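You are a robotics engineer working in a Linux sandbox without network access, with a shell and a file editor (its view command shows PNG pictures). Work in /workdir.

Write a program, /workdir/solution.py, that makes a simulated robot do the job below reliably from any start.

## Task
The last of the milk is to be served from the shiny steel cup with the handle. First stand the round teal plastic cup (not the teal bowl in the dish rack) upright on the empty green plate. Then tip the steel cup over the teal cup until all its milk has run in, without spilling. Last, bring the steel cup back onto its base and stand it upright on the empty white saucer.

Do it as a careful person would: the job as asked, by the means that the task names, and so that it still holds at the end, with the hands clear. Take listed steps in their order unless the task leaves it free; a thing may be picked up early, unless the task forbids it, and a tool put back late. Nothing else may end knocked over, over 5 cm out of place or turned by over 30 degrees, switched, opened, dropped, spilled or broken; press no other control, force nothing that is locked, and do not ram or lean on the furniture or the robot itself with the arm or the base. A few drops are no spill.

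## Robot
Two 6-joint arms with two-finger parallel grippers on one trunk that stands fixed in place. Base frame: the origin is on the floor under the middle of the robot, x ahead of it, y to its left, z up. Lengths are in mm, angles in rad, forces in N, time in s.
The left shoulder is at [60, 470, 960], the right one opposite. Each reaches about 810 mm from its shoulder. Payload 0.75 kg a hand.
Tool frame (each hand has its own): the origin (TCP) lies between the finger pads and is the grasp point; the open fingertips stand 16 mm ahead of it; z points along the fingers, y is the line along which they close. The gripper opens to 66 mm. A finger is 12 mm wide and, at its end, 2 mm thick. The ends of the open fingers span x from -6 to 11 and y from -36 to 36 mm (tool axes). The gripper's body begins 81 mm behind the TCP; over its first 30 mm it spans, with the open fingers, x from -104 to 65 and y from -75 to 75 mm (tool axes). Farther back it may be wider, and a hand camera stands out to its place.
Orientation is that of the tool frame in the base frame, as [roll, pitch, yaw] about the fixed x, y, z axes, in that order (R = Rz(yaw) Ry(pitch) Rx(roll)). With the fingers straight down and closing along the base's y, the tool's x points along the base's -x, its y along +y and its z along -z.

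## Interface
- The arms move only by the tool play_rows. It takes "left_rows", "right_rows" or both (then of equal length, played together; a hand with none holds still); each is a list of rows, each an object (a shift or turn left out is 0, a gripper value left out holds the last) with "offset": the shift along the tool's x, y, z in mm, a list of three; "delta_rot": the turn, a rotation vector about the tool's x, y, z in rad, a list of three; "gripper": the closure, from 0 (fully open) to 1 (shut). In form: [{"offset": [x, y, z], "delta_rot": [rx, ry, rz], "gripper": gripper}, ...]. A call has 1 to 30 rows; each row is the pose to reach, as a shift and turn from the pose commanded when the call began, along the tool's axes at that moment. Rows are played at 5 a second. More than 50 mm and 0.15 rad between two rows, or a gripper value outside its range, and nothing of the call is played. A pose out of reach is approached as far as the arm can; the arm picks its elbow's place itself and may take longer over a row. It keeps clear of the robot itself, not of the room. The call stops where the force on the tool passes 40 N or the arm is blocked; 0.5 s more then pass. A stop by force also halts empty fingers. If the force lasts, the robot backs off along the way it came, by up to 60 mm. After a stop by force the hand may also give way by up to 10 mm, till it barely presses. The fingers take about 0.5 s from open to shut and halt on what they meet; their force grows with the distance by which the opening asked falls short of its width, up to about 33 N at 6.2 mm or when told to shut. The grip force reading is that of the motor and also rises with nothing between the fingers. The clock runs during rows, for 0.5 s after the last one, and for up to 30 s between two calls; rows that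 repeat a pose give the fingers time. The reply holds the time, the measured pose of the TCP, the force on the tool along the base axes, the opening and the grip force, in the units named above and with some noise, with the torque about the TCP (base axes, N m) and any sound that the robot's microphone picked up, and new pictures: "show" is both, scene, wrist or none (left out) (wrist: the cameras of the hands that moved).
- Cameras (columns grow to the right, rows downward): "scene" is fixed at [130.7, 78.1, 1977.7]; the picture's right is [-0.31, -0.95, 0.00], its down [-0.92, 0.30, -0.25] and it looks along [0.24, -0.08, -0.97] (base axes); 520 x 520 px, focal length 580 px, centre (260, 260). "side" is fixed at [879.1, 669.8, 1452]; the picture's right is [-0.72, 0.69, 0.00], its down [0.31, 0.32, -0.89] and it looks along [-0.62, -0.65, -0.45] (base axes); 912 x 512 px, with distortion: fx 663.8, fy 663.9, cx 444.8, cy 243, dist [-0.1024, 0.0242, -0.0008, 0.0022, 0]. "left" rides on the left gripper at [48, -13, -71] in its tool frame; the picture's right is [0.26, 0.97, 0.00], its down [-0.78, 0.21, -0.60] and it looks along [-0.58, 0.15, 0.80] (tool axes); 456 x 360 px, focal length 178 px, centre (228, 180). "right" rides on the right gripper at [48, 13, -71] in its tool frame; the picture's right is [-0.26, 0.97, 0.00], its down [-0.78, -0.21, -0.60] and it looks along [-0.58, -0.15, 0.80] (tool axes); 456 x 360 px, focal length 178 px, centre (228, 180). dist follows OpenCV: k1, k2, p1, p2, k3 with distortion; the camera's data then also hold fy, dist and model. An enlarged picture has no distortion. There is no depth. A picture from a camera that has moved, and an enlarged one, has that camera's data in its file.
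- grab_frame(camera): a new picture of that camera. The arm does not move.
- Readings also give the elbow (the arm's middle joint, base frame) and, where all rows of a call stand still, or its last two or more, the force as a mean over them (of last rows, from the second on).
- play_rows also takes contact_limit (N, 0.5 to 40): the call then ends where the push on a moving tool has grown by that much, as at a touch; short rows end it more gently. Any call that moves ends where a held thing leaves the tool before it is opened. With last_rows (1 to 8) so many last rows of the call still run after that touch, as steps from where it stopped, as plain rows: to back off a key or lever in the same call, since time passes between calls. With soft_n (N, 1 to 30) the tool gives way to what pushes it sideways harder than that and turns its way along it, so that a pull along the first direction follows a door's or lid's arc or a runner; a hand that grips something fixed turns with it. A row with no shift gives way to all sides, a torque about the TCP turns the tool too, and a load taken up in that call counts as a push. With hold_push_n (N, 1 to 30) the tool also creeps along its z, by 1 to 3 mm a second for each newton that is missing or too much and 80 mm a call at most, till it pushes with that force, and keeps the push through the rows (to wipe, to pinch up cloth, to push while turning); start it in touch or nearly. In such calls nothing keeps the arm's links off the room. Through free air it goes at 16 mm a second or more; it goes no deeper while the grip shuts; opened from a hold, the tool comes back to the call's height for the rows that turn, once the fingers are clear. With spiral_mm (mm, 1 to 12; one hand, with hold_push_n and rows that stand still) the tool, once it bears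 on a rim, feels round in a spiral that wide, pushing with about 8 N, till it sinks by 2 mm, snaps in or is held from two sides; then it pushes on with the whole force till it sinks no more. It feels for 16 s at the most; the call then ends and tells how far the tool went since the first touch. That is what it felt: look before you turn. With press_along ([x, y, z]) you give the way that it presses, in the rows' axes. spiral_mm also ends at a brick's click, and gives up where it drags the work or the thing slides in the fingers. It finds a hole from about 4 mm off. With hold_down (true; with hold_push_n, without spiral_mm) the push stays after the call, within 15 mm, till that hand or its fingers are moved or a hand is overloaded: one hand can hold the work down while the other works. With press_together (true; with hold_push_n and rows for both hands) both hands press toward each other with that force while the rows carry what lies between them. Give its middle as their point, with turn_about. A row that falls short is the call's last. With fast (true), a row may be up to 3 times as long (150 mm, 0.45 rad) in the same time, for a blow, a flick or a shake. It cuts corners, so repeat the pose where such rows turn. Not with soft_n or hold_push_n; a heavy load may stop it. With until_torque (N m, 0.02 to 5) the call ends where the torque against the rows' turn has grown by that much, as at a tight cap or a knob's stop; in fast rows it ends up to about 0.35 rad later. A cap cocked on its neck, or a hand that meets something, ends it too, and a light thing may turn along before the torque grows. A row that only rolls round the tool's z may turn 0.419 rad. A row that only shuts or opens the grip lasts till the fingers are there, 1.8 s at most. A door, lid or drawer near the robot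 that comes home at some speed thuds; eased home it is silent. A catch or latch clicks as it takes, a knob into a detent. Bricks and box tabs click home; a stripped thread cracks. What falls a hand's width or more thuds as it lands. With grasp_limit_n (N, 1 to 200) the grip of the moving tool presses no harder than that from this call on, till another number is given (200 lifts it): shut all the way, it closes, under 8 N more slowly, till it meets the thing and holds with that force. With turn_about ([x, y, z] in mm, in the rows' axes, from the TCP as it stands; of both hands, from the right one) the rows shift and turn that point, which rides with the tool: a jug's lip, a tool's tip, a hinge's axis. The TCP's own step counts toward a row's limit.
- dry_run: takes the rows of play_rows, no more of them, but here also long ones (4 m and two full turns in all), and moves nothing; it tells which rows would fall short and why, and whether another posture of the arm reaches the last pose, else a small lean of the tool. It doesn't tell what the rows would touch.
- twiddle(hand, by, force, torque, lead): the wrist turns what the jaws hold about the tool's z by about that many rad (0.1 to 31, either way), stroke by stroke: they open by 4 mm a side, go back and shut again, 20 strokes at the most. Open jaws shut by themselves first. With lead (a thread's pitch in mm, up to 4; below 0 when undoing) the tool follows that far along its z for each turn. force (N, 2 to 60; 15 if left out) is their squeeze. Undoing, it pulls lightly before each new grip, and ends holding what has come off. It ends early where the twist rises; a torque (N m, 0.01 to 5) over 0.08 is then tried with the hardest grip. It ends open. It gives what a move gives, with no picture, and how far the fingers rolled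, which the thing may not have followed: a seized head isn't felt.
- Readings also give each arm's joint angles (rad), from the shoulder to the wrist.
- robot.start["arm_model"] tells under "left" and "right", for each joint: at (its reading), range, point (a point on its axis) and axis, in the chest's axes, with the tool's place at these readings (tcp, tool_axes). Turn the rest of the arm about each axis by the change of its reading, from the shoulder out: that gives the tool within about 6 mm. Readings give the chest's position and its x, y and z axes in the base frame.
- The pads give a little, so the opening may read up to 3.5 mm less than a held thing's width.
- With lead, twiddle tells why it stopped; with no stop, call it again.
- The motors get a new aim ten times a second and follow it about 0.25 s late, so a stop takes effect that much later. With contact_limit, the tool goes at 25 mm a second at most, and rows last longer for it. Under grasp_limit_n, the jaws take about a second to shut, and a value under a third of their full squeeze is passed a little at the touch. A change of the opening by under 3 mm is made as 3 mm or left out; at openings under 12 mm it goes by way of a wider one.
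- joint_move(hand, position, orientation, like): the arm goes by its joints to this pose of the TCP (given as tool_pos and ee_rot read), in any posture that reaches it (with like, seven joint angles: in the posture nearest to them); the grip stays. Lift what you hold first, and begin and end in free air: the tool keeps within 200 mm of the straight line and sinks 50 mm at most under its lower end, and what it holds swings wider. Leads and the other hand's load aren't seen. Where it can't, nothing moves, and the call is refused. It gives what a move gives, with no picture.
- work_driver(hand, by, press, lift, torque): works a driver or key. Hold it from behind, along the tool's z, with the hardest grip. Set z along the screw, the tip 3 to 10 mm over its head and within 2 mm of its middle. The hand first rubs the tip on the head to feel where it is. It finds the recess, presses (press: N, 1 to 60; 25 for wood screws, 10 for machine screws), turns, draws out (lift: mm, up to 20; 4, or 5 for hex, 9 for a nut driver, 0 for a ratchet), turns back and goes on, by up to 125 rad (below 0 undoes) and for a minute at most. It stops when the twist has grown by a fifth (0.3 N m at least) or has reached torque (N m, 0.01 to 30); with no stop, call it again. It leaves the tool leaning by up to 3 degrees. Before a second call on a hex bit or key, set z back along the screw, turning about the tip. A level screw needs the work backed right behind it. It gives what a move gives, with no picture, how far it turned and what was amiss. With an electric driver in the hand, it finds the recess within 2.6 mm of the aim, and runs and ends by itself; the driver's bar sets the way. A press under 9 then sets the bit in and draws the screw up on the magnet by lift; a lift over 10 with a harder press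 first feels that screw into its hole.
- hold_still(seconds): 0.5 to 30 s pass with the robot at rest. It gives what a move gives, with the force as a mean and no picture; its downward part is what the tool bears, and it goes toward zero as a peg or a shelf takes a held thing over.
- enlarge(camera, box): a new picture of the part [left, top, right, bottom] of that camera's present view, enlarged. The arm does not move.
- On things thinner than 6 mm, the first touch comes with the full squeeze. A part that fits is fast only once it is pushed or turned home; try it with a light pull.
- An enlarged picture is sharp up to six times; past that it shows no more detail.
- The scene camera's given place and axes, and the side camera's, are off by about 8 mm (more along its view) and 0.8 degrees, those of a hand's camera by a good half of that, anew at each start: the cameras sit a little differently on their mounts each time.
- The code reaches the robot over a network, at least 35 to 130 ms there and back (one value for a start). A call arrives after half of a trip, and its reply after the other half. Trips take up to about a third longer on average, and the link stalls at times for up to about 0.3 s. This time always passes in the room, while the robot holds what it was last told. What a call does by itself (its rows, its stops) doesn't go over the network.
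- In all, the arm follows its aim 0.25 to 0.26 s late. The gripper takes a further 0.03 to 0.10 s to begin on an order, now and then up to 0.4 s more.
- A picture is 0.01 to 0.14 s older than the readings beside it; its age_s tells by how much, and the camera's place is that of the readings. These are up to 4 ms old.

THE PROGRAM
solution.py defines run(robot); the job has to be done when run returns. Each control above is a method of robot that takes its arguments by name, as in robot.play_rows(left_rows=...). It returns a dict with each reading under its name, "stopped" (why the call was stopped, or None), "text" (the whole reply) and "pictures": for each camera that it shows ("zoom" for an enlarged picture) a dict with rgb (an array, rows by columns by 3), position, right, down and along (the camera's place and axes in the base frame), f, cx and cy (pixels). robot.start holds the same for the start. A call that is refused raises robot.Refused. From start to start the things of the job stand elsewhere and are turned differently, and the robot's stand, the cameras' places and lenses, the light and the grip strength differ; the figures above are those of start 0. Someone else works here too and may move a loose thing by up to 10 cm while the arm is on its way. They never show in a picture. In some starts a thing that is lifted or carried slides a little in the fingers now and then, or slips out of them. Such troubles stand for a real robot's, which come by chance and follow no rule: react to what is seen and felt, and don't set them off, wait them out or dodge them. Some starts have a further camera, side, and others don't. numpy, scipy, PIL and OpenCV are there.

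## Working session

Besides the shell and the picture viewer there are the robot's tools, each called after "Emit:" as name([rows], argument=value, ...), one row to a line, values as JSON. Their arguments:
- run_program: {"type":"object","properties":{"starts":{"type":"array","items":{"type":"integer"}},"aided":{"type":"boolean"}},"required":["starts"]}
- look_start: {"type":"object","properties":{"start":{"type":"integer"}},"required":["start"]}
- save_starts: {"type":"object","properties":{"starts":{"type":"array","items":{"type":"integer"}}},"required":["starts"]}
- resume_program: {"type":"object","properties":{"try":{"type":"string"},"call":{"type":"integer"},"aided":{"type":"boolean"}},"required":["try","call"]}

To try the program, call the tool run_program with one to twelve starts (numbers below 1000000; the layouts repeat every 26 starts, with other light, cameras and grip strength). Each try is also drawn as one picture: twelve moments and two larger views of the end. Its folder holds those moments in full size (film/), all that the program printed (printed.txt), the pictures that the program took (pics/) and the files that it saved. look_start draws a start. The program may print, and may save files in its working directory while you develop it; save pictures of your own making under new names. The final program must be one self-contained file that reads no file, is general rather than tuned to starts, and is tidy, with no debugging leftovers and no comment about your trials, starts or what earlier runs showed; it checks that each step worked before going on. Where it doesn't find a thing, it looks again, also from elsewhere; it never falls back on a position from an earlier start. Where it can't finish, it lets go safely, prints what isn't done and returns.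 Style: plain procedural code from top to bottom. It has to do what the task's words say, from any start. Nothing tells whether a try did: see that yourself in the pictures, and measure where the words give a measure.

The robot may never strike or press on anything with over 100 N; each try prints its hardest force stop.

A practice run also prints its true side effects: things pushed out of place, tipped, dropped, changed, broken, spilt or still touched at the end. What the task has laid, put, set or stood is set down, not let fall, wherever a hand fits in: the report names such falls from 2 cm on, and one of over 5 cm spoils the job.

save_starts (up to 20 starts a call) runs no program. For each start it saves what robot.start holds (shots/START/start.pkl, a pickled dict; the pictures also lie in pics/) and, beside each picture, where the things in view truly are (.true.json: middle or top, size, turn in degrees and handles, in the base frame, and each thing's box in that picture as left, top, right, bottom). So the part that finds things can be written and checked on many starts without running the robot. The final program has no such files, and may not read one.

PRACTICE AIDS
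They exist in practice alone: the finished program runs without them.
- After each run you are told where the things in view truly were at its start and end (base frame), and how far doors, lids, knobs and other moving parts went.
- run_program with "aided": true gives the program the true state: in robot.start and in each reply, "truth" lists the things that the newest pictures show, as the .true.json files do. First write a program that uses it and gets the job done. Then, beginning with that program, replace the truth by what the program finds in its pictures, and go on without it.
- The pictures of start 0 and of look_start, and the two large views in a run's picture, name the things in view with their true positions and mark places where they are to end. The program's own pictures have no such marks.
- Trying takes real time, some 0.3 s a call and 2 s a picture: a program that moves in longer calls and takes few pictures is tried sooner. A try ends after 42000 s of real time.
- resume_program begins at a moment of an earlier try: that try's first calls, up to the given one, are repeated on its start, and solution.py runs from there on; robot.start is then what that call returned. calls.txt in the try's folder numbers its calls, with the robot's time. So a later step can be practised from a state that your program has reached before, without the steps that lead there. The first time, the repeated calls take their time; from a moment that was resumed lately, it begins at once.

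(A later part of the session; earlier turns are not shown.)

Emit:
run_program(starts=[52020,7203,2,62,66,128,155,1043], aided=true)

```text
start 52020: the program ran to its end; ended at 318 s after 209 calls; force stops 2, the hardest at 40 N; side effects: none; picture: runs/077_start52020/film.png
truly, at the start (base frame, mm): plastic cup middle [567.0, -185.0, 925.0], turned -131.0 degrees; bread plate middle [345.0, -194.0, 911.0], turned -105.0 degrees; milk pot middle [554.0, 61.0, 942.0], turned -115.0 degrees; saucer middle [329.0, 118.0, 911.0], turned -151.0 degrees; pestle middle [620.0, 580.0, 970.0], turned -90.0 degrees; strawberry middle [625.0, 414.0, 917.0], turned -91.0 degrees; fruit dish middle [640.0, 410.0, 921.0], turned -90.0 degrees
truly, at the end (base frame, mm): plastic cup middle [348.0, -193.0, 934.0], turned -114.0 degrees; bread plate middle [345.0, -194.0, 911.0], turned -105.0 degrees; milk pot middle [336.0, 103.0, 951.0], turned 128.0 degrees; saucer middle [329.0, 118.0, 911.0], turned -151.0 degrees; pestle middle [620.0, 580.0, 970.0], turned -90.0 degrees; strawberry middle [625.0, 414.0, 917.0], turned -91.0 degrees; fruit dish middle [640.0, 410.0, 921.0], turned -90.0 degrees; wiping cloth middle [564.0, 250.0, 901.0], its own corners [[516.0, 351.0, 901.0], [514.0, 153.0, 901.0], [519.0, 150.0, 903.0], [517.0, 349.0, 904.0]], 53% lying open; strawberry middle [657.0, 410.0, 920.0], turned -90.0 degrees; dried chilli middle [560.0, 730.0, 906.0], turned -90.0 degrees
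truly, parts that move: blender dial turns from 0 (shut) to 120 (open) degrees: 0 at the start, 0 to 0 on the way, 0 at the end
Trying again, because the steel cup is not where it was
Trying again, because the left arm was stopped: stopped in row 2 (left hand): the force on the tool passed its limit at 40 N (the readings are from after the stop); the commanded pose is now the measured one
Trying again, because the left arm was stopped: stopped in row 3 (left hand): the force on the tool passed its limit at 40 N (the readings are from after the stop); the commanded pose is now the measured one
Done: the milk is in the teal cup on the green plate, and the steel cup stands on the saucer.

start 7203: the program ran to its end; ended at 374 s after 281 calls; force stops 0; side effects: none; picture: runs/077_start7203/film.png
truly, at the start (base frame, mm): plastic cup middle [590.0, -70.0, 925.0], turned -72.0 degrees; bread plate middle [372.0, -92.0, 911.0], turned -61.0 degrees; milk pot middle [584.0, 68.0, 942.0], turned 167.0 degrees; saucer middle [377.0, 281.0, 911.0], turned 7.0 degrees; wiping cloth middle [564.0, 350.0, 901.0], its own corners [[516.0, 451.0, 901.0], [514.0, 253.0, 901.0], [519.0, 250.0, 903.0], [517.0, 449.0, 904.0]], 53% lying open; strawberry middle [625.0, 514.0, 917.0], turned -91.0 degrees; fruit dish middle [640.0, 510.0, 921.0], turned -90.0 degrees; strawberry middle [657.0, 510.0, 920.0], turned -90.0 degrees; pestle middle [620.0, 680.0, 970.0], turned -90.0 degrees; milk jug middle [657.0, 340.0, 960.0], turned 0.0 degrees
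truly, at the end (base frame, mm): plastic cup middle [372.0, -96.0, 934.0], turned -58.0 degrees; bread plate middle [372.0, -92.0, 911.0], turned -61.0 degrees; milk pot middle [365.0, 284.0, 951.0], turned -29.0 degrees; saucer middle [377.0, 281.0, 911.0], turned 7.0 degrees; wiping cloth middle [564.0, 350.0, 901.0], its own corners [[516.0, 451.0, 901.0], [514.0, 253.0, 901.0], [519.0, 250.0, 903.0], [517.0, 449.0, 904.0]], 53% lying open; strawberry middle [625.0, 514.0, 917.0], turned -91.0 degrees; fruit dish middle [640.0, 510.0, 921.0], turned -90.0 degrees; strawberry middle [657.0, 510.0, 920.0], turned -90.0 degrees; pestle middle [620.0, 680.0, 970.0], turned -90.0 degrees; milk jug middle [657.0, 340.0, 960.0], turned 0.0 degrees
truly, parts that move: cutlery unit top drawer slides from 0 (shut) to 576 (open) mm: 0 at the start, 0 to 0 on the way, 0 at the end; blender dial turns from 0 (shut) to 120 (open) degrees: 0 at the start, 0 to 0 on the way, 0 at the end
Trying again, because the steel cup has slid in the fingers
Done: the milk is in the teal cup on the green plate, and the steel cup stands on the saucer.

start 2: the program ran to its end; ended at 410 s after 297 calls; force stops 0; side effects: none; picture: runs/077_start2/film.png
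truly, at the start (base frame, mm): plastic cup middle [613.0, -105.0, 925.0], turned 4.0 degrees; bread plate middle [434.0, -158.0, 911.0], turned 86.0 degrees; milk pot middle [582.0, 72.0, 942.0], turned 153.0 degrees; saucer middle [335.0, 157.0, 911.0], turned -21.0 degrees; wiping cloth middle [564.0, 350.0, 901.0], its own corners [[516.0, 451.0, 901.0], [514.0, 253.0, 901.0], [519.0, 250.0, 903.0], [517.0, 449.0, 904.0]], 53% lying open; strawberry middle [625.0, 514.0, 917.0], turned -91.0 degrees; fruit dish middle [640.0, 510.0, 921.0], turned -90.0 degrees; strawberry middle [657.0, 510.0, 920.0], turned -90.0 degrees; pestle middle [620.0, 680.0, 970.0], turned -90.0 degrees; milk jug middle [657.0, 340.0, 960.0], turned 0.0 degrees
truly, at the end (base frame, mm): plastic cup middle [439.0, -156.0, 934.0], turned 25.0 degrees; bread plate middle [434.0, -158.0, 911.0], turned 86.0 degrees; milk pot middle [344.0, 143.0, 951.0], turned 119.0 degrees; saucer middle [335.0, 157.0, 911.0], turned -21.0 degrees; wiping cloth middle [564.0, 350.0, 901.0], its own corners [[516.0, 451.0, 901.0], [514.0, 253.0, 901.0], [519.0, 250.0, 903.0], [517.0, 449.0, 904.0]], 53% lying open; strawberry middle [625.0, 514.0, 917.0], turned -91.0 degrees; fruit dish middle [640.0, 510.0, 921.0], turned -90.0 degrees; strawberry middle [657.0, 510.0, 920.0], turned -90.0 degrees; pestle middle [620.0, 680.0, 970.0], turned -90.0 degrees; milk jug middle [657.0, 340.0, 960.0], turned 0.0 degrees
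Trying again, because the steel cup has slid in the fingers
Done: the milk is in the teal cup on the green plate, and the steel cup stands on the saucer.

start 62: the program ran to its end; ended at 393 s after 299 calls; force stops 0; side effects: none; picture: runs/077_start62/film.png
truly, at the start (base frame, mm): plastic cup middle [618.0, -243.0, 925.0], turned -159.0 degrees; bread plate middle [356.0, -194.0, 911.0], turned -153.0 degrees; milk pot middle [453.0, 32.0, 942.0], turned -30.0 degrees; saucer middle [320.0, 210.0, 911.0], turned 97.0 degrees; pestle middle [620.0, 580.0, 970.0], turned -90.0 degrees; strawberry middle [625.0, 414.0, 917.0], turned -91.0 degrees; fruit dish middle [640.0, 410.0, 921.0], turned -90.0 degrees
truly, at the end (base frame, mm): plastic cup middle [360.0, -192.0, 934.0], turned -123.0 degrees; bread plate middle [356.0, -194.0, 911.0], turned -153.0 degrees; milk pot middle [306.0, 218.0, 951.0], turned -33.0 degrees; saucer middle [320.0, 210.0, 911.0], turned 97.0 degrees; pestle middle [620.0, 580.0, 970.0], turned -90.0 degrees; strawberry middle [625.0, 414.0, 917.0], turned -91.0 degrees; fruit dish middle [640.0, 410.0, 921.0], turned -90.0 degrees; wiping cloth middle [564.0, 250.0, 901.0], its own corners [[516.0, 351.0, 901.0], [514.0, 153.0, 901.0], [519.0, 150.0, 903.0], [517.0, 349.0, 904.0]], 53% lying open; strawberry middle [657.0, 410.0, 920.0], turned -90.0 degrees
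truly, parts that move: cutlery unit top drawer slides from 0 (shut) to 576 (open) mm: 0 at the start, 0 to 0 on the way, 0 at the end
Trying again, because the teal cup is not where it was
Trying again, because the right arm does not reach the white saucer
Done: the milk is in the teal cup on the green plate, and the steel cup stands on the saucer.

start 66: the program ran to its end; ended at 277 s after 189 calls; force stops 0; side effects: none; picture: runs/077_start66/film.png
truly, at the start (base frame, mm): plastic cup middle [536.0, -124.0, 925.0], turned 157.0 degrees; bread plate middle [351.0, -10.0, 911.0], turned -84.0 degrees; milk pot middle [546.0, 83.0, 942.0], turned -113.0 degrees; saucer middle [341.0, 324.0, 911.0], turned 177.0 degrees; wiping cloth middle [564.0, 450.0, 901.0], its own corners [[516.0, 551.0, 901.0], [514.0, 353.0, 901.0], [519.0, 350.0, 903.0], [517.0, 549.0, 904.0]], 53% lying open; milk jug middle [657.0, 440.0, 960.0], turned 0.0 degrees; strawberry middle [625.0, 614.0, 917.0], turned -91.0 degrees; fruit dish middle [640.0, 610.0, 921.0], turned -90.0 degrees
truly, at the end (base frame, mm): plastic cup middle [353.0, -6.0, 934.0], turned 177.0 degrees; bread plate middle [351.0, -10.0, 911.0], turned -84.0 degrees; milk pot middle [327.0, 322.0, 951.0], turned -25.0 degrees; saucer middle [342.0, 322.0, 911.0], turned 178.0 degrees; wiping cloth middle [564.0, 450.0, 901.0], its own corners [[516.0, 551.0, 901.0], [514.0, 353.0, 901.0], [519.0, 350.0, 903.0], [517.0, 549.0, 904.0]], 53% lying open; milk jug middle [657.0, 440.0, 960.0], turned 0.0 degrees; strawberry middle [625.0, 614.0, 917.0], turned -91.0 degrees; fruit dish middle [640.0, 610.0, 921.0], turned -90.0 degrees
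Trying again, because the teal cup is not where it was
Done: the milk is in the teal cup on the green plate, and the steel cup stands on the saucer.

start 128: the program ran to its end; ended at 295 s after 210 calls; force stops 0; side effects: none; picture: runs/077_start128/film.png
truly, at the start (base frame, mm): plastic cup middle [597.0, -23.0, 925.0], turned 28.0 degrees; bread plate middle [386.0, -52.0, 911.0], turned -101.0 degrees; milk pot middle [585.0, 190.0, 942.0], turned -161.0 degrees; saucer middle [315.0, 226.0, 911.0], turned -23.0 degrees
truly, at the end (base frame, mm): plastic cup middle [388.0, -51.0, 934.0], turned 50.0 degrees; bread plate middle [386.0, -52.0, 911.0], turned -101.0 degrees; milk pot middle [305.0, 236.0, 951.0], turned -50.0 degrees; saucer middle [315.0, 226.0, 911.0], turned -23.0 degrees; wiping cloth middle [564.0, 400.0, 901.0], its own corners [[516.0, 501.0, 901.0], [514.0, 303.0, 901.0], [519.0, 300.0, 903.0], [517.0, 499.0, 904.0]], 53% lying open; strawberry middle [625.0, 564.0, 917.0], turned -91.0 degrees; fruit dish middle [640.0, 560.0, 921.0], turned -90.0 degrees; milk jug middle [657.0, 390.0, 960.0], turned 0.0 degrees; strawberry middle [657.0, 560.0, 920.0], turned -90.0 degrees
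truly, parts that move: blender dial turns from 0 (shut) to 120 (open) degrees: 0 at the start, 0 to 0 on the way, 0 at the end; cutlery unit top drawer slides from 0 (shut) to 576 (open) mm: 0 at the start, 0 to 0 on the way, 0 at the end
Done: the milk is in the teal cup on the green plate, and the steel cup stands on the saucer.

start 155: the program ran to its end; ended at 451 s after 323 calls; force stops 0; side effects: none; picture: runs/077_start155/film.png
truly, at the start (base frame, mm): plastic cup middle [651.0, -190.0, 925.0], turned 169.0 degrees; bread plate middle [371.0, -252.0, 911.0], turned -7.0 degrees; milk pot middle [547.0, 36.0, 942.0], turned 150.0 degrees; saucer middle [366.0, 210.0, 911.0], turned 103.0 degrees; pestle middle [620.0, 580.0, 970.0], turned -90.0 degrees; strawberry middle [625.0, 414.0, 917.0], turned -91.0 degrees; fruit dish middle [640.0, 410.0, 921.0], turned -90.0 degrees; wiping cloth middle [564.0, 250.0, 901.0], its own corners [[516.0, 351.0, 901.0], [514.0, 153.0, 901.0], [519.0, 150.0, 903.0], [517.0, 349.0, 904.0]], 53% lying open
truly, at the end (base frame, mm): plastic cup middle [377.0, -255.0, 934.0], turned -169.0 degrees; bread plate middle [371.0, -252.0, 911.0], turned -7.0 degrees; milk pot middle [351.0, 212.0, 951.0], turned -24.0 degrees; saucer middle [366.0, 210.0, 911.0], turned 103.0 degrees; pestle middle [620.0, 580.0, 970.0], turned -90.0 degrees; strawberry middle [625.0, 414.0, 917.0], turned -91.0 degrees; fruit dish middle [640.0, 410.0, 921.0], turned -90.0 degrees; wiping cloth middle [564.0, 250.0, 901.0], its own corners [[516.0, 351.0, 901.0], [514.0, 153.0, 901.0], [519.0, 150.0, 903.0], [517.0, 349.0, 904.0]], 53% lying open; strawberry middle [657.0, 410.0, 920.0], turned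 -90.0 degrees
truly, parts that move: cutlery unit top drawer slides from 0 (shut) to 576 (open) mm: 0 at the start, 0 to 0 on the way, 0 at the end; blender dial turns from 0 (shut) to 120 (open) degrees: 0 at the start, 0 to 0 on the way, 0 at the end
Trying again, because the right arm does not reach the white saucer
Done: the milk is in the teal cup on the green plate, and the steel cup stands on the saucer.

start 1043: the program ran to its end; ended at 303 s after 220 calls; force stops 0; side effects: none; picture: runs/077_start1043/film.png
truly, at the start (base frame, mm): plastic cup middle [664.0, -324.0, 925.0], turned -130.0 degrees; bread plate middle [353.0, -323.0, 911.0], turned 126.0 degrees; milk pot middle [606.0, -157.0, 942.0], turned -61.0 degrees; saucer middle [410.0, 61.0, 911.0], turned -174.0 degrees; pestle middle [620.0, 480.0, 970.0], turned -90.0 degrees; dried chilli middle [560.0, 630.0, 906.0], turned -90.0 degrees; balm tin middle [445.0, -184.0, 1589.0], turned -90.0 degrees; dried chilli middle [595.0, 629.0, 904.0], turned -80.0 degrees
truly, at the end (base frame, mm): plastic cup middle [359.0, -330.0, 934.0], turned -117.0 degrees; bread plate middle [353.0, -323.0, 911.0], turned 126.0 degrees; milk pot middle [396.0, 63.0, 951.0], turned 1.0 degrees; saucer middle [410.0, 61.0, 911.0], turned -174.0 degrees; pestle middle [620.0, 480.0, 970.0], turned -90.0 degrees; dried chilli middle [560.0, 630.0, 906.0], turned -90.0 degrees; dried chilli middle [595.0, 629.0, 904.0], turned -80.0 degrees; strawberry middle [625.0, 313.0, 917.0], turned -91.0 degrees; fruit dish middle [640.0, 310.0, 921.0], turned -90.0 degrees
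truly, parts that move: blender dial turns from 0 (shut) to 120 (open) degrees: 0 at the start, 0 to 0 on the way, 0 at the end
Done: the milk is in the teal cup on the green plate, and the steel cup stands on the saucer.
```

```bash
cd /workdir && for s in 52020 7203 2; do echo "=== $s"; grep -v "#[0-9]* \(find\|closer_look\|search\|align\|still\)" runs/077_start$s/out.txt | sed -n '/take .* pot/,$p' | cut -c1-210; done
```

```text
=== 52020
[  86.4 c67] take left pot side=0 q=[-32.2  44.2  47.4 -33.1  54.4  70.1]
[  86.4 c67] overlook 
[  99.6 c71] PRINT Trying again, because the steel cup is not where it was
[  99.6 c71] clear_hands 
[ 105.9 c76] take left pot side=0 q=[-49.2  44.7  46.3  33.6  55.4 -71. ]
[ 105.9 c76] overlook 
[ 127.4 c86]    shut 9.3
[ 127.4 c87]   #33 peek taken true [552.2  43.6] foot 900.0 yaw 53 tilt 1 | held [548.5  44.5 900.1] yaw 63 lean [-0. -0.]
[ 127.4 c88]   -> opening 9.3 level 0.1 grasp off [ 4.3 -3.7  0.4]
[ 127.4 c88] slide [468.9  87.  900. ] yaw -55 lean [0. 0.]
[ 140.8 c92]   #35 peek slid true [465.1  81. ] foot 908.0 yaw -71 tilt 4 | held [470.8  86.1 911.2] yaw -56 lean [-0.1 -0.3]
[ 140.8 c92]   -> [470.8  86.1 911.2] yaw -56 lean [-0.1 -0.3] opening 7.8
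[ 140.8 c92] put_down [470.8  86.1 911.2] yaw -56 lean [0. 0.]
[ 146.5 c100]   #36 peek letgo true [466.1  81. ] foot 898.0 yaw -71 tilt 4 | held [471.   85.6 901.4] yaw -55 lean [-0.8  0.2]
[ 146.5 c100] let_go [471.   85.6 901.4] yaw -55 lean [-0.8  0.2]
[ 151.8 c103]    !! stopped in row 2 (left hand): the force on the tool passed its limit at 40 N (the readings are from after the stop); the commanded pose is now the measured one ['stopped in row 2 (left hand)
[ 151.8 c103] PRINT Trying again, because the left arm was stopped: stopped in row 2 (left hand): the force on the tool passed its limit at 40 N (the readings are from after the stop); the commanded pose is now
[ 151.8 c103] clear_hands 
[ 153.0 c104]    !! stopped in row 3 (left hand): the force on the tool passed its limit at 40 N (the readings are from after the stop); the commanded pose is now the measured one ['stopped in row 3 (left hand)
[ 153.0 c104] PRINT Trying again, because the left arm was stopped: stopped in row 3 (left hand): the force on the tool passed its limit at 40 N (the readings are from after the stop); the commanded pose is now
[ 153.0 c104] clear_hands 
[ 157.8 c109] take right pot side=-1 q=[  56.9   34.8   81.9 -102.4   25.2   35.1]
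[ 157.8 c109] overlook 
[ 181.3 c119]    shut 5.0
[ 181.3 c120]   #44 peek taken true [466.1  81. ] foot 900.0 yaw -71 tilt 0 | held [472.4  80.3 899.7] yaw -74 lean [ 0. -0.]
[ 181.3 c121]   -> opening 5.0 level -0.3 grasp off [ 0.1 -0.4  0.6]
[ 181.3 c121] pour 
[ 181.3 c121] carry [ 339.2 -218.6  998.7] yaw -115 lean [0. 0.]
[ 181.3 c121] cradle 
[ 181.3 c121]   -> CR 3:0 10:2 16:4 22:6 29:8 35:9 41:9 48:10 54:10 61:10 67:10 72:10 78:10 83:10 88:9 94:10 99:10
[ 205.7 c135]   #46 peek carried true [ 340. -224.] foot 987.0 yaw -116 tilt 30 | held [ 373.5 -204.4 1036.5] yaw -116 lean [ 15.4 -35.7]
[ 205.7 c135]   -> [ 373.5 -204.4 1036.5] yaw -116 lean [ 15.4 -35.7] opening 5.3
[ 205.7 c135] post_watch 
[ 209.7 c136]   -> left [ 341.7  -24.8 1102.9] q=[-49.   19.7  68.  -39.7  61.5  57.5]
[ 209.7 c136] arrive [ 339.2 -218.6  998.7] yaw -115 lean [0. 0.]
[ 213.9 c138]   #47 peek arrived true [ 337.5 -216.7] foot 988.0 yaw -122 tilt 10 | held [ 338.1 -218.9  996.7] yaw -115 lean [ 0. -0.]
[ 213.9 c138]   -> [ 338.1 -218.9  996.7] yaw -115 lean [ 0. -0.] opening 5.3
[ 213.9 c138] guide 
[ 213.9 c139]   #48 guide left pot 0.75 [ 329.4 -222.7  998.3] yaw -117 lean [0.9 8. ] moved [-8.7 -3.8  1.3] true [ 337.5 -216.7] foot 988.0 yaw -122 tilt 10
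[ 213.9 c140]   #49 guide left cup 0.95 [ 349.2 -199.5  909.1] yaw -9 lean [-1.5 -0.7] moved [ 0.1 -1.7 -0.9] true [ 348. -193.] foot 909.0 yaw -114 tilt 0
[ 213.9 c140]   -> place [ 347.6 -190.5  908.5] held [ 328.8 -216.4  997.1] yaw -117 lean [2.4 8.7]
[ 213.9 c140] tip to (42, 24)
[ 219.9 c141] guide 
[ 219.9 c142]   #50 guide left pot 0.82 [ 328.9 -267.4 1015.9] yaw -107 lean [-41.1  11.8] moved [ 1.1 -1.8  1.9] true [ 333. -244.] foot 984.0 yaw -114 tilt 43
[ 219.9 c143]   -> place [ 345.3 -188.2  907. ] held [ 326.3 -259.8 1012. ] yaw -106 lean [-39.6  12.2]
[ 222.0 c144] tip to (56, 12)
[ 224.6 c145] guide 
[ 224.6 c146]   #52 guide left pot 0.69 [ 333.8 -281.   999.1] yaw -104 lean [-53.9   8.9] moved [ 2.5 -4.6 -5.1] true [ 336. -241.] foot 964.0 yaw -113 tilt 57
[ 224.6 c147]   -> place [ 347.3 -180.8  910.5] held [ 332.9 -264.4  998.5] yaw -103 lean [-52.4   9.3]
[ 226.5 c148] tip to (66, 8)
[ 228.5 c149] guide 
[ 228.5 c150]   #54 guide left pot 0.62 [ 334.9 -272.9 1011.6] yaw -102 lean [-69.   12.6] moved [-3.1  6.8  6.9] true [ 342. -231.] foot 968.0 yaw -108 tilt 69
[ 228.5 c151]   -> place [ 347.7 -189.2  906.1] held [ 334.6 -266.6 1006.4] yaw -101 lean [-67.5  12.7]
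[ 231.3 c153] tip to (86, 7)
[ 234.4 c154] guide 
[ 234.4 c155]   #56 guide left pot 0.54 [ 341.7 -272.2 1010.5] yaw -96 lean [-85.4   6.7] moved [ 0.5  6.3 -0.1] true [ 345. -227.] foot 964.0 yaw -119 tilt 85
[ 234.4 c156]   -> place [ 348.  -192.7  905.4] held [ 341.7 -269.9 1004.2] yaw -96 lean [-83.9   6.7]
[ 234.4 c156] tip to (102, 8)
[ 237.8 c157] guide 
[ 237.8 c158]   #58 guide left pot 0.62 [ 351.5 -271.1 1013.6] yaw -86 lean [-101.1   -4.5] moved [ 2.3 -4.  -6.2] true [ 349. -214.] foot 958.0 yaw 98 tilt 102
[ 237.8 c159]   -> place [ 345.8 -187.4  909.1] held [ 349.3 -262.1 1011.5] yaw -85 lean [-99.6  -4.7]
[ 237.8 c159] tip to (121, 18)
[ 241.7 c160] guide 
[ 241.7 c161]   #60 guide left pot 0.56 [ 349.4 -238.3 1055.4] yaw -93 lean [-123.4   -5.2] moved [-4.3  9.4  6.7] true [ 347. -190.] foot 969.0 yaw 103 tilt 123
[ 241.7 c162]   -> place [ 348.7 -194.6  903.9] held [ 350.7 -239.5 1048.3] yaw -92 lean [-121.8   -6. ]
[ 248.8 c165] tip to (np.float64(120.97717953636803), 30)
[ 250.2 c166] tip to (0, 50)
[ 257.6 c168] stand_on saucer
[ 261.6 c169] carry [328.5 122.5 951.7] yaw -60 lean [0. 0.]
[ 261.6 c169] cradle 
[ 261.6 c169]   -> CR 102:2 94:4 86:7 77:9 69:9 60:7 52:5
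[ 268.3 c172]   #62 peek carried true [309.4 122.8] foot 937.0 yaw -50 tilt 12 | held [331.1 145.3 965.5] yaw -60 lean [18.9 -4.3]
[ 268.3 c172]   -> [331.1 145.3 965.5] yaw -60 lean [18.9 -4.3] opening 4.0
[ 268.3 c172] post_watch 
[ 273.8 c173]   -> left [ 357.1  264.6 1100.3] q=[-14.9  -0.8  91.3 -37.7  94.2  96.1]
[ 273.8 c173] arrive [328.5 122.5 951.7] yaw -60 lean [0. 0.]
[ 277.4 c176]   #63 peek arrived true [309.9 111.2] foot 940.0 yaw -52 tilt 10 | held [326.8 121.9 950.8] yaw -60 lean [-0.3  0.3]
[ 277.4 c176]   -> [326.8 121.9 950.8] yaw -60 lean [-0.3  0.3] opening 4.0
[ 277.4 c176] guide 
[ 277.4 c177]   #64 guide left pot 0.60 [303.1 100.5 943.2] yaw -61 lean [-4.7  4.3] moved [-23.7 -21.4  -7.8] true [309.9 112.2] foot 941.0 yaw -52 tilt 10
[ 277.4 c178]   #65 guide left saucer 0.87 [329.8 115.3 897.6] yaw -1 lean [-0.1 -1.2] moved [ 1.3 -7.2 -2.4] true [329. 118.] foot 900.0 yaw -151 tilt 0
[ 277.4 c178]   -> place [345.7 129.8 903.6] held [320.7 117.  951.1] yaw -61 lean [-4.6  5.6]
[ 283.3 c181] guide 
[ 283.3 c182]   #66 guide left pot 0.61 [330.5 116.6 922.4] yaw -58 lean [-2.4 -0.9] moved [1.8 0.7 0.9] true [329.7 122. ] foot 920.0 yaw -51 tilt 3
[ 283.3 c183]   -> place [342.  124.4 901. ] held [343.5 126.4 926.3] yaw -58 lean [-2.3  0.4]
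[ 283.3 c183] put_down [342.  124.4 911. ] yaw -60 lean [0. 0.]
[ 289.5 c190]   #68 peek letgo true [325.9 119.2] foot 908.0 yaw -52 tilt 1 | held [341.2 125.8 913.2] yaw -60 lean [ 0.7 -0.3]
[ 289.5 c190] let_go [341.2 125.8 913.2] yaw -60 lean [ 0.7 -0.3]
[ 299.0 c197]    shut 0.0
[ 302.0 c200]   #69 peek put  | held 
[ 302.0 c201]   #70 stand_on left pot 0.65 [324.4 110.5 903.7] yaw -60 lean [ 1.2 -2.3] moved [-5.1 -4.8 -3.8] true [324.9 117.2] foot 909.0 yaw -52 tilt 0
[ 302.0 c201] clear_hands 
[ 316.1 c209] PRINT Done: the milk is in the teal cup on the green plate, and the steel cup stands on the saucer.
[ 316.1 c209] end; pictures 62
=== 7203
[  86.8 c71] take left pot side=0 q=[-34.5  39.8  52.2 -21.6  55.1  12.2]
[  86.8 c71] overlook 
[ 110.7 c86]    shut 6.7
[ 110.7 c87]   #30 peek taken true [575.   68.2] foot 900.0 yaw -27 tilt 2 | held [567.9  67.8 901.5] yaw -12 lean [0. 0.]
[ 110.7 c88]   -> opening 6.7 level 1.5 grasp off [ 0.5  1.2 -1.5]
[ 110.7 c88] slide [480.3  77.7 900. ] yaw 70 lean [0. 0.]
[ 119.8 c91]   #32 peek slid true [490.4  90.4] foot 902.0 yaw 54 tilt 10 | held [480.5  76.4 911.9] yaw 69 lean [ 0.1 -0.1]
[ 119.8 c91]   -> [480.5  76.4 911.9] yaw 69 lean [ 0.1 -0.1] opening 5.1
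[ 119.8 c91] put_down [480.5  76.4 911.9] yaw 69 lean [0. 0.]
[ 125.9 c100]   #33 peek letgo true [491.   89.4] foot 897.0 yaw 60 tilt 8 | held [483.5  76.7 904.9] yaw 70 lean [-0.1 -0.9]
[ 125.9 c100] let_go [483.5  76.7 904.9] yaw 70 lean [-0.1 -0.9]
[ 131.3 c104]   #34 peek put  | held 
[ 131.3 c104] clear_hands 
[ 136.2 c109] take left pot side=1 q=[-40.1  18.4 110.5 141.3  24.2 -66.4]
[ 136.2 c109] overlook 
[ 159.4 c121]    shut 5.3
[ 159.4 c122]   #43 peek taken true [495.1  91.8] foot 900.0 yaw 64 tilt 0 | held [486.5  86.2 894.5] yaw 64 lean [0. 0.]
[ 159.4 c123]   -> opening 5.3 level -5.5 grasp off [0.8 1.3 0.3]
[ 159.4 c123] pour 
[ 159.4 c123] carry [387.7 -69.4 993.5] yaw 60 lean [0. 0.]
[ 159.4 c123] cradle 
[ 159.4 c123]   -> CR 6:1 13:3 19:5 26:5 32:5 38:6 45:6 51:6 57:6 64:6 70:7 76:10 82:10 87:10 93:10 99:10
[ 163.0 c125]    ~~ weak grip 1.0 13.8
[ 163.0 c125] PRINT Trying again, because the steel cup has slid in the fingers
[ 163.0 c125] clear_hands 
[ 164.0 c126]    shut 5.3
[ 164.0 c126] carry [497.8  99.7 956.5] yaw 88 lean [0. 0.]
[ 164.0 c126] cradle 
[ 164.0 c126]   -> CR 9:2 15:0 21:1 28:2 34:4 40:5 46:6 53:6 59:6 62:7 62:10
[ 180.5 c136]   #45 peek carried true [514. 118.] foot 956.0 yaw 97 tilt 28 | held [ 525.4   72.7 1001.9] yaw 88 lean [-29.5 -24.3]
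[ 180.5 c136]   -> [ 525.4   72.7 1001.9] yaw 88 lean [-29.5 -24.3] opening 4.6
[ 180.5 c136] arrive [497.8  99.7 956.5] yaw 88 lean [0. 0.]
[ 185.5 c139]   #46 peek arrived true [504.7 113.4] foot 945.0 yaw 102 tilt 13 | held [498.3 101.2 957.6] yaw 88 lean [-0.1 -0.2]
[ 185.5 c139]   -> [498.3 101.2 957.6] yaw 88 lean [-0.1 -0.2] opening 4.6
[ 185.5 c139] put_down [497.8  99.7 894.5] yaw 88 lean [0. 0.]
[ 205.1 c165]   #47 peek letgo true [513.4 111.3] foot 900.0 yaw 101 tilt 0 | held [504.4  98.7 897.1] yaw 89 lean [-2.9 -1.4]
[ 205.1 c165] let_go [504.4  98.7 897.1] yaw 89 lean [-2.9 -1.4]
[ 206.9 c166]    !! None ["left hand out of reach, approached as far as the arm can: row 1 (row 1: the arm can't take that pose from this posture; short by 0.0 mm and 0.07 rad)"]
[ 213.9 c172]    shut 0.0
[ 216.8 c175]   #48 peek put  | held 
[ 221.0 c180] take left pot side=1 q=[-47.7  19.8 108.1 103.6  42.9 -48.2]
[ 221.0 c180] overlook 
[ 240.8 c190]    shut 5.3
[ 240.8 c191]   #56 peek taken true [517.8 108.2] foot 899.0 yaw 99 tilt 1 | held [514.1 100.7 895.1] yaw 103 lean [ 0. -0.]
[ 240.8 c192]   -> opening 5.3 level -4.9 grasp off [0.7 3.3 0.9]
[ 240.8 c192] pour 
[ 240.8 c192] carry [382.9 -68.6 994.1] yaw 75 lean [0. 0.]
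[ 240.8 c192] cradle 
[ 240.8 c192]   -> CR 6:1 13:3 19:5 26:8 32:10 38:10 45:10 51:10 57:10 64:10 70:10 76:10 82:10 87:10 93:10 99:10
[ 262.7 c205]   #58 peek carried true [394. -55.] foot 991.0 yaw 79 tilt 27 | held [ 401.1 -105.  1035.3] yaw 75 lean [-34.7 -17.8]
[ 262.7 c205]   -> [ 401.1 -105.  1035.3] yaw 75 lean [-34.7 -17.8] opening 4.6
[ 262.7 c205] post_watch 
[ 269.4 c207]   -> right [ 416.8 -257.9 1109.7] q=[  9.4  10.9  80.2  49.5  97.6 -97.4]
[ 269.4 c207] arrive [382.9 -68.6 994.1] yaw 75 lean [0. 0.]
[ 275.4 c211]   #59 peek arrived true [387.1 -54.9] foot 982.0 yaw 84 tilt 17 | held [383.9 -69.3 995.5] yaw 75 lean [-0.2 -0.3]
[ 275.4 c211]   -> [383.9 -69.3 995.5] yaw 75 lean [-0.2 -0.3] opening 4.4
[ 275.4 c211] guide 
[ 275.4 c212]   #60 guide right pot 0.65 [374.6 -43.2 983.1] yaw 75 lean [ 3.2 13.8] moved [ -9.3  26.1 -17.3] true [387.1 -54.9] foot 982.0 yaw 84 tilt 17
[ 275.4 c213]   #61 guide right cup 0.86 [373.2 -91.9 893.7] yaw 25 lean [-0.5 -0.5] moved [ -3.8  -1.1 -16.3] true [372. -96.] foot 909.0 yaw -58 tilt 0
[ 275.4 c213]   -> place [ 362.8 -110.5  909.8] held [ 365.3  -64.3 1000.2] yaw 75 lean [ 3.6 14.3]
[ 275.4 c213] tip to (42, 24)
[ 281.3 c214] guide 
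[ 281.3 c215]   #62 guide right pot 0.67 [ 399.   -25.9 1001.1] yaw 68 lean [ 41.3 -15.9] moved [-0.3  0.8  9.5] true [393. -48.] foot 981.0 yaw 80 tilt 46
[ 281.3 c216]   -> place [ 362.9 -107.4  901.6] held [ 389.5  -41.  1009. ] yaw 68 lean [ 41.8 -15.6]
[ 284.1 c218] tip to (56, 12)
[ 286.6 c219] guide 
[ 286.6 c220]   #64 guide right pot 0.72 [406.7 -21.4 996.9] yaw 71 lean [ 50.2 -22.1] moved [-0.5 -5.   2.9] true [396. -47.] foot 969.0 yaw 82 tilt 56
[ 286.6 c221]   -> place [ 365.8 -105.5  899.4] held [ 399.9  -33.6 1002. ] yaw 71 lean [ 50.6 -21.8]
[ 288.4 c222] tip to (66, 8)
[ 290.4 c223] guide 
[ 290.4 c224]   #66 guide right pot 0.69 [407.7 -15.3 983.8] yaw 68 lean [ 58.7 -28.1] moved [ 0.   0.5 -2.2] true [395. -51.] foot 957.0 yaw 77 tilt 66
[ 290.4 c225]   -> place [ 369.7 -109.6  901.6] held [404.8 -32.2 991.4] yaw 68 lean [ 59.  -27.9]
[ 292.0 c226] tip to (86, 7)
[ 295.0 c227] guide 
[ 295.0 c228]   #68 guide right pot 0.58 [414.4 -24.9 987.9] yaw 60 lean [ 71.2 -44.7] moved [-2.  -2.2 -1.6] true [394. -69.] foot 960.0 yaw 57 tilt 84
[ 295.0 c229]   -> place [ 372.5 -110.7  902.2] held [414.4 -43.1 995.9] yaw 60 lean [ 71.3 -44.7]
[ 295.0 c229] tip to (102, 8)
[ 298.4 c230] guide 
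[ 298.4 c231]   #70 guide right pot 0.58 [ 416.2  -39.5 1003.6] yaw 51 lean [ 80.4 -63.3] moved [-1.2 -5.2  1.2] true [390. -82.] foot 956.0 yaw -117 tilt 102
[ 298.4 c232]   -> place [ 373.  -105.9  902.3] held [ 416.7  -53.  1011.5] yaw 50 lean [ 80.3 -63.5]
[ 298.4 c232] tip to (121, 18)
[ 302.1 c233] guide 
[ 302.1 c234]   #72 guide right pot 0.57 [ 405.7  -55.9 1030.5] yaw 51 lean [ 89.8 -79.3] moved [-1.8 -1.5 -0.5] true [377. -96.] foot 964.0 yaw -132 tilt 120
[ 302.1 c235]   -> place [ 373.1 -104.7  901.4] held [ 406.5  -68.2 1037.6] yaw 50 lean [ 89.3 -79.9]
[ 308.0 c237] tip to (np.float64(121.1320884451252), 30)
[ 309.4 c238] tip to (0, 50)
[ 316.7 c240] stand_on saucer
[ 322.5 c241] carry [381.6 287.9 947.1] yaw 156 lean [0. 0.]
[ 322.5 c241] cradle 
[ 322.5 c241]   -> CR 111:1 103:3 94:5 86:8 77:9 69:7 60:6 52:4
[ 329.6 c244]   #74 peek carried true [382.6 286. ] foot 935.0 yaw 150 tilt 13 | held [398.7 292.9 952.7] yaw 156 lean [  4.3 -13.3]
[ 329.6 c244]   -> [398.7 292.9 952.7] yaw 156 lean [  4.3 -13.3] opening 4.1
[ 329.6 c244] post_watch 
[ 334.3 c245]   -> right [ 382.4   64.2 1094. ] q=[ 48.5  34.2  46.   37.6  67.6 -53.1]
[ 334.3 c245] arrive [381.6 287.9 947.1] yaw 156 lean [0. 0.]
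[ 336.4 c247]   #75 peek arrived true [375.7 283.3] foot 951.0 yaw 151 tilt 2 | held [382.4 285.8 948.4] yaw 156 lean [-0.3 -0.1]
[ 336.4 c247]   -> [382.4 285.8 948.4] yaw 156 lean [-0.3 -0.1] opening 4.1
[ 336.4 c247] guide 
[ 336.4 c248]   #76 guide right pot 0.67 [375.9 287.9 943. ] yaw 156 lean [-5.1  0.7] moved [ -6.5   2.1 -10.3] true [375.7 283.3] foot 951.0 yaw 151 tilt 2
[ 336.4 c249]   #77 guide right saucer 0.64 [382.1 285.1 889.9] yaw -0 lean [-1.1 -2.3] moved [  0.5  -2.8 -10.1] true [377. 281.] foot 900.0 yaw 7 tilt 0
[ 336.4 c249]   -> place [382.5 279.2 894.9] held [378.4 281.  948.2] yaw 156 lean [-4.  3.]
[ 340.4 c251] guide 
[ 340.4 c252]   #78 guide right pot 0.72 [383.1 287.4 914.9] yaw 156 lean [ 0.3 -4.4] moved [ 1.8  1.6 -0. ] true [377.7 278.3] foot 921.0 yaw 151 tilt 3
[ 340.4 c253]   -> place [383.2 279.8 895.7] held [385.2 281.4 920.8] yaw 156 lean [ 1.4 -2.1]
[ 340.4 c253] put_down [383.2 279.8 905.7] yaw 156 lean [0. 0.]
[ 347.6 c262]   #80 peek letgo true [378.7 275.3] foot 908.0 yaw 151 tilt 1 | held [386.6 278.3 905. ] yaw 156 lean [-0.2 -1.3]
[ 347.6 c262] let_go [386.6 278.3 905. ] yaw 156 lean [-0.2 -1.3]
[ 356.7 c269]    shut 0.0
[ 359.7 c272]   #81 peek put  | held 
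[ 359.7 c273]   #82 stand_on right pot 0.77 [383.  290.4 896.3] yaw 154 lean [-2.3 -1. ] moved [ 1.2  5.1 -3.6] true [380.7 275.3] foot 909.0 yaw 151 tilt 0
[ 359.7 c273] clear_hands 
[ 372.4 c281] PRINT Done: the milk is in the teal cup on the green plate, and the steel cup stands on the saucer.
[ 372.4 c281] end; pictures 67
=== 2
[ 105.4 c86] take left pot side=0 q=[-34.4  36.9  57.5 -21.   52.3  11.2]
[ 105.4 c86] overlook 
[ 127.6 c97]    shut 7.0
[ 127.6 c98]   #34 peek taken true [575.3  74.7] foot 899.0 yaw -45 tilt 2 | held [569.3  72.8 900.2] yaw -27 lean [ 0. -0.]
[ 127.6 c99]   -> opening 7.0 level 0.2 grasp off [ 1.5 -1.3  2.5]
[ 127.6 c99] slide [474.6  86.7 900. ] yaw -75 lean [0. 0.]
[ 134.6 c102]   #36 peek slid true [478.1  79.7] foot 907.0 yaw -100 tilt 11 | held [475.2  87.1 908.1] yaw -75 lean [0.3 0.1]
[ 134.6 c102]   -> [475.2  87.1 908.1] yaw -75 lean [0.3 0.1] opening 5.4
[ 134.6 c102] put_down [475.2  87.1 908.1] yaw -75 lean [0. 0.]
[ 141.7 c111]   #37 peek letgo true [478.8  79.8] foot 895.0 yaw -99 tilt 12 | held [476.4  86.8 898. ] yaw -75 lean [-0.8 -0.3]
[ 141.7 c111] let_go [476.4  86.8 898. ] yaw -75 lean [-0.8 -0.3]
[ 147.5 c115]   #38 peek put  | held 
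[ 147.5 c115] clear_hands 
[ 152.2 c120] take right pot side=-1 q=[ 62.2  40.5  71.4 -85.   44.   27.4]
[ 152.2 c120] overlook 
[ 179.9 c134]    shut 5.4
[ 179.9 c135]   #48 peek taken true [485.2  81.9] foot 899.0 yaw -97 tilt 1 | held [491.1  73.9 891.8] yaw -99 lean [0. 0.]
[ 179.9 c136]   -> opening 5.4 level -8.2 grasp off [-0.7 -2.1  0.4]
[ 179.9 c136] pour 
[ 179.9 c136] carry [ 438.1 -170.5  990.8] yaw -94 lean [0. 0.]
[ 179.9 c136] cradle 
[ 179.9 c136]   -> CR 6:1 13:3 19:5 26:6 32:7 38:7 45:7 51:9 57:9 64:9 70:10 76:9 82:8 87:7 93:9 99:10
[ 183.9 c138]    ~~ weak grip 1.1 10.2
[ 183.9 c138] PRINT Trying again, because the steel cup has slid in the fingers
[ 183.9 c138] clear_hands 
[ 185.0 c139]    shut 5.8
[ 185.0 c139] carry [442.7  69.6 953.8] yaw -95 lean [0. 0.]
[ 185.0 c139] cradle 
[ 185.0 c139]   -> CR 6:1 12:0 18:0 24:1 31:2 37:2 43:4 49:5 56:6 62:7 62:7
[ 199.2 c148]   #50 peek carried true [448.  67.] foot 936.0 yaw -105 tilt 22 | held [467.8  91.6 966.6] yaw -96 lean [ 18.6 -20.8]
[ 199.2 c148]   -> [467.8  91.6 966.6] yaw -96 lean [ 18.6 -20.8] opening 5.4
[ 199.2 c148] arrive [442.7  69.6 953.8] yaw -95 lean [0. 0.]
[ 202.8 c150]   #51 peek arrived true [444.3  69.2] foot 954.0 yaw -107 tilt 6 | held [440.1  69.7 955.2] yaw -95 lean [ 0.6 -0.5]
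[ 202.8 c150]   -> [440.1  69.7 955.2] yaw -95 lean [ 0.6 -0.5] opening 5.4
[ 202.8 c150] put_down [442.7  69.6 891.8] yaw -95 lean [0. 0.]
[ 227.2 c179]   #52 peek letgo true [450.3  73.2] foot 900.0 yaw -107 tilt 0 | held [448.8  71.1 893.6] yaw -96 lean [ 1.9 -1.4]
[ 227.2 c179] let_go [448.8  71.1 893.6] yaw -96 lean [ 1.9 -1.4]
[ 237.6 c186]    shut 0.0
[ 241.1 c189]   #53 peek put  | held 
[ 246.4 c194] take right pot side=-1 q=[ 68.2  41.2  70.  -80.1  59.   29.1]
[ 246.4 c194] overlook 
[ 269.1 c208]    shut 5.4
[ 269.1 c209]   #63 peek taken true [452.   74.3] foot 900.0 yaw -106 tilt 0 | held [457.3  66.2 890.3] yaw -109 lean [-0.  0.]
[ 269.1 c210]   -> opening 5.4 level -9.7 grasp off [-2.2 -2.1 -0.3]
[ 269.1 c210] pour 
[ 269.1 c210] carry [ 437.8 -171.   989.3] yaw -94 lean [0. 0.]
[ 269.1 c210] cradle 
[ 269.1 c210]   -> CR 6:1 13:3 19:5 26:7 32:9 38:10 45:10 51:10 57:10 64:10 70:10 76:10 82:10 87:10 93:10 99:10
[ 294.3 c224]   #65 peek carried true [ 441. -168.] foot 977.0 yaw -97 tilt 32 | held [ 466.1 -143.  1025.8] yaw -94 lean [ 27.1 -28. ]
[ 294.3 c224]   -> [ 466.1 -143.  1025.8] yaw -94 lean [ 27.1 -28. ] opening 5.4
[ 294.3 c224] post_watch 
[ 298.6 c225]   -> left [ 407.5    8.8 1108.5] q=[-41.9  21.3  64.6 -38.9  62.3  55.7]
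[ 298.6 c225] arrive [ 437.8 -171.   989.3] yaw -94 lean [0. 0.]
[ 302.8 c227]   #66 peek arrived true [ 438.7 -170.4] foot 984.0 yaw -102 tilt 7 | held [ 437.6 -171.8  989.6] yaw -94 lean [ 0.7 -0.5]
[ 302.8 c227]   -> [ 437.6 -171.8  989.6] yaw -94 lean [ 0.7 -0.5] opening 5.4
[ 302.8 c227] guide 
[ 302.8 c228]   #67 guide left pot 0.70 [ 444.4 -186.1  991.2] yaw -95 lean [-4.5  1. ] moved [  6.8 -14.3  -8.1] true [ 438.7 -170.4] foot 984.0 yaw -102 tilt 7
[ 302.8 c229]   #68 guide left cup 0.90 [ 449.9 -164.3  909.1] yaw 168 lean [-0.9 -2. ] moved [ 10.4 -16.2  -0.9] true [ 439. -156.] foot 909.0 yaw 25 tilt 0
[ 302.8 c229]   -> place [ 437.2 -155.6  904. ] held [ 434.4 -177.4  986.3] yaw -95 lean [-3.6  2.9]
[ 302.8 c229] tip to (42, 24)
[ 308.8 c230] guide 
[ 308.8 c231]   #69 guide left pot 0.68 [ 461.5 -235.  1016.5] yaw -82 lean [-42.8  -9.6] moved [ 2.9 -0.9  2.1] true [ 449. -208.] foot 981.0 yaw -92 tilt 44
[ 308.8 c232]   -> place [ 436.8 -156.8  902.1] held [ 452.1 -228.7 1008.1] yaw -82 lean [-41.8  -7.9]
[ 310.9 c233] tip to (56, 12)
[ 313.5 c234] guide 
[ 313.5 c235]   #71 guide left pot 0.58 [ 470.4 -240.1 1004.8] yaw -75 lean [-56.4 -17.4] moved [0.6 2.7 0.3] true [ 453. -206.] foot 963.0 yaw -87 tilt 58
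[ 313.5 c236]   -> place [ 436.8 -161.9  902.4] held [ 460.5 -238.5  996.4] yaw -74 lean [-55.3 -16. ]
[ 316.1 c238] tip to (66, 8)
[ 318.2 c239] guide 
[ 318.2 c240]   #73 guide left pot 0.54 [ 471.6 -237.9 1004.5] yaw -69 lean [-57.8 -23.7] moved [-3.   3.6 -3.9] true [ 452. -203.] foot 962.0 yaw -82 tilt 63
[ 318.2 c241]   -> place [ 437.3 -160.4  902.1] held [ 462.3 -234.8  995.8] yaw -68 lean [-56.6 -22.3]
[ 320.2 c242] tip to (86, 7)
[ 323.2 c243] guide 
[ 323.2 c244]   #75 guide left pot 0.46 [ 485.2 -236.9 1003. ] yaw -58 lean [-72.8 -47. ] moved [-7.7 -6.1 -5.3] true [ 454. -186.] foot 960.0 yaw -53 tilt 85
[ 323.2 c245]   -> place [ 443.9 -156.1  905.2] held [ 482.  -228.2  997.4] yaw -57 lean [-71.4 -45.9]
[ 323.2 c245] tip to (102, 8)
[ 326.8 c246] guide 
[ 326.8 c247]   #77 guide left pot 0.57 [ 487.9 -212.2 1021.8] yaw -54 lean [-82.3 -62.9] moved [-3.  6.  1.] true [ 454. -168.] foot 960.0 yaw 128 tilt 102
[ 326.8 c248]   -> place [ 445.8 -164.1  903.4] held [ 487.4 -212.5 1014.5] yaw -53 lean [-80.5 -62. ]
[ 326.8 c248] tip to (121, 18)
[ 330.7 c249] guide 
[ 330.7 c250]   #79 guide left pot 0.58 [ 478.8 -200.4 1047.4] yaw -51 lean [-92.9 -81.9] moved [-1.5 -0.4 -0.2] true [ 443. -159.] foot 964.0 yaw 133 tilt 121
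[ 330.7 c251]   -> place [ 447.6 -165.4  904.4] held [ 481.1 -202.  1041.6] yaw -49 lean [-90.6 -81.6]
[ 338.1 c254] tip to (np.float64(120.78693759963691), 30)
[ 339.5 c255] tip to (0, 50)
[ 347.0 c257] stand_on saucer
[ 351.1 c258] carry [335.2 162.8 942.3] yaw -70 lean [0. 0.]
[ 351.1 c258] cradle 
[ 351.1 c258]   -> CR 119:1 109:3 100:6 90:8 81:10 71:10 62:9 52:7
[ 358.2 c261]   #81 peek carried true [322. 163.] foot 932.0 yaw -56 tilt 27 | held [345.7 192.8 967.5] yaw -69 lean [ 26.7 -10.7]
[ 358.2 c261]   -> [345.7 192.8 967.5] yaw -69 lean [ 26.7 -10.7] opening 4.5
[ 358.2 c261] post_watch 
[ 363.9 c262]   -> left [ 352.3  294.3 1101.9] q=[-10.1  -4.5  95.3 -37.7  94.4  96.9]
[ 363.9 c262] arrive [335.2 162.8 942.3] yaw -70 lean [0. 0.]
[ 368.4 c265]   #82 peek arrived true [318.5 163.9] foot 947.0 yaw -62 tilt 4 | held [335.9 161.3 941.3] yaw -70 lean [-0.4  0.2]
[ 368.4 c265]   -> [335.9 161.3 941.3] yaw -70 lean [-0.4  0.2] opening 4.5
[ 368.4 c265] guide 
[ 368.4 c266]   #83 guide left pot 0.68 [323.2 156.2 936.8] yaw -70 lean [ 2.2 -0. ] moved [-12.7  -5.1 -14.2] true [318.5 163.9] foot 947.0 yaw -62 tilt 4
[ 368.4 c267]   #84 guide left saucer 0.90 [345.1 156.9 889.7] yaw -1 lean [ 1.5 -2.8] moved [  9.9  -5.9 -10.3] true [335. 157.] foot 900.0 yaw -21 tilt 0
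[ 368.4 c267]   -> place [352.1 160.4 893.8] held [333.  162.9 943.2] yaw -70 lean [0.7 2.7]
[ 373.6 c269] guide 
[ 373.6 c270]   #85 guide left pot 0.65 [342.3 157.7 915.1] yaw -70 lean [ 0.8 -1.5] moved [-1.6  1.5 -0.1] true [334.3 161.7] foot 923.0 yaw -61 tilt 2
[ 373.6 c271]   -> place [351.8 156.1 892.6] held [350.5 159.  919.2] yaw -70 lean [-0.6  1.3]
[ 373.6 c271] put_down [351.8 156.1 902.6] yaw -70 lean [0. 0.]
[ 380.0 c278]   #87 peek letgo true [335.5 158.9] foot 909.0 yaw -62 tilt 0 | held [353.5 156.6 902.2] yaw -70 lean [ 0.5 -0.1]
[ 380.0 c278] let_go [353.5 156.6 902.2] yaw -70 lean [ 0.5 -0.1]
[ 390.2 c285]    shut 0.0
[ 394.1 c288]   #88 peek put  | held 
[ 394.1 c289]   #89 stand_on left pot 0.73 [345.1 152.  895.2] yaw -69 lean [ 2.3 -2.7] moved [ 0.5 -4.6 -4.5] true [335.3 158.7] foot 909.0 yaw -61 tilt 0
[ 394.1 c289] clear_hands 
[ 407.5 c297] PRINT Done: the milk is in the teal cup on the green plate, and the steel cup stands on the saucer.
[ 407.5 c297] end; pictures 74
```

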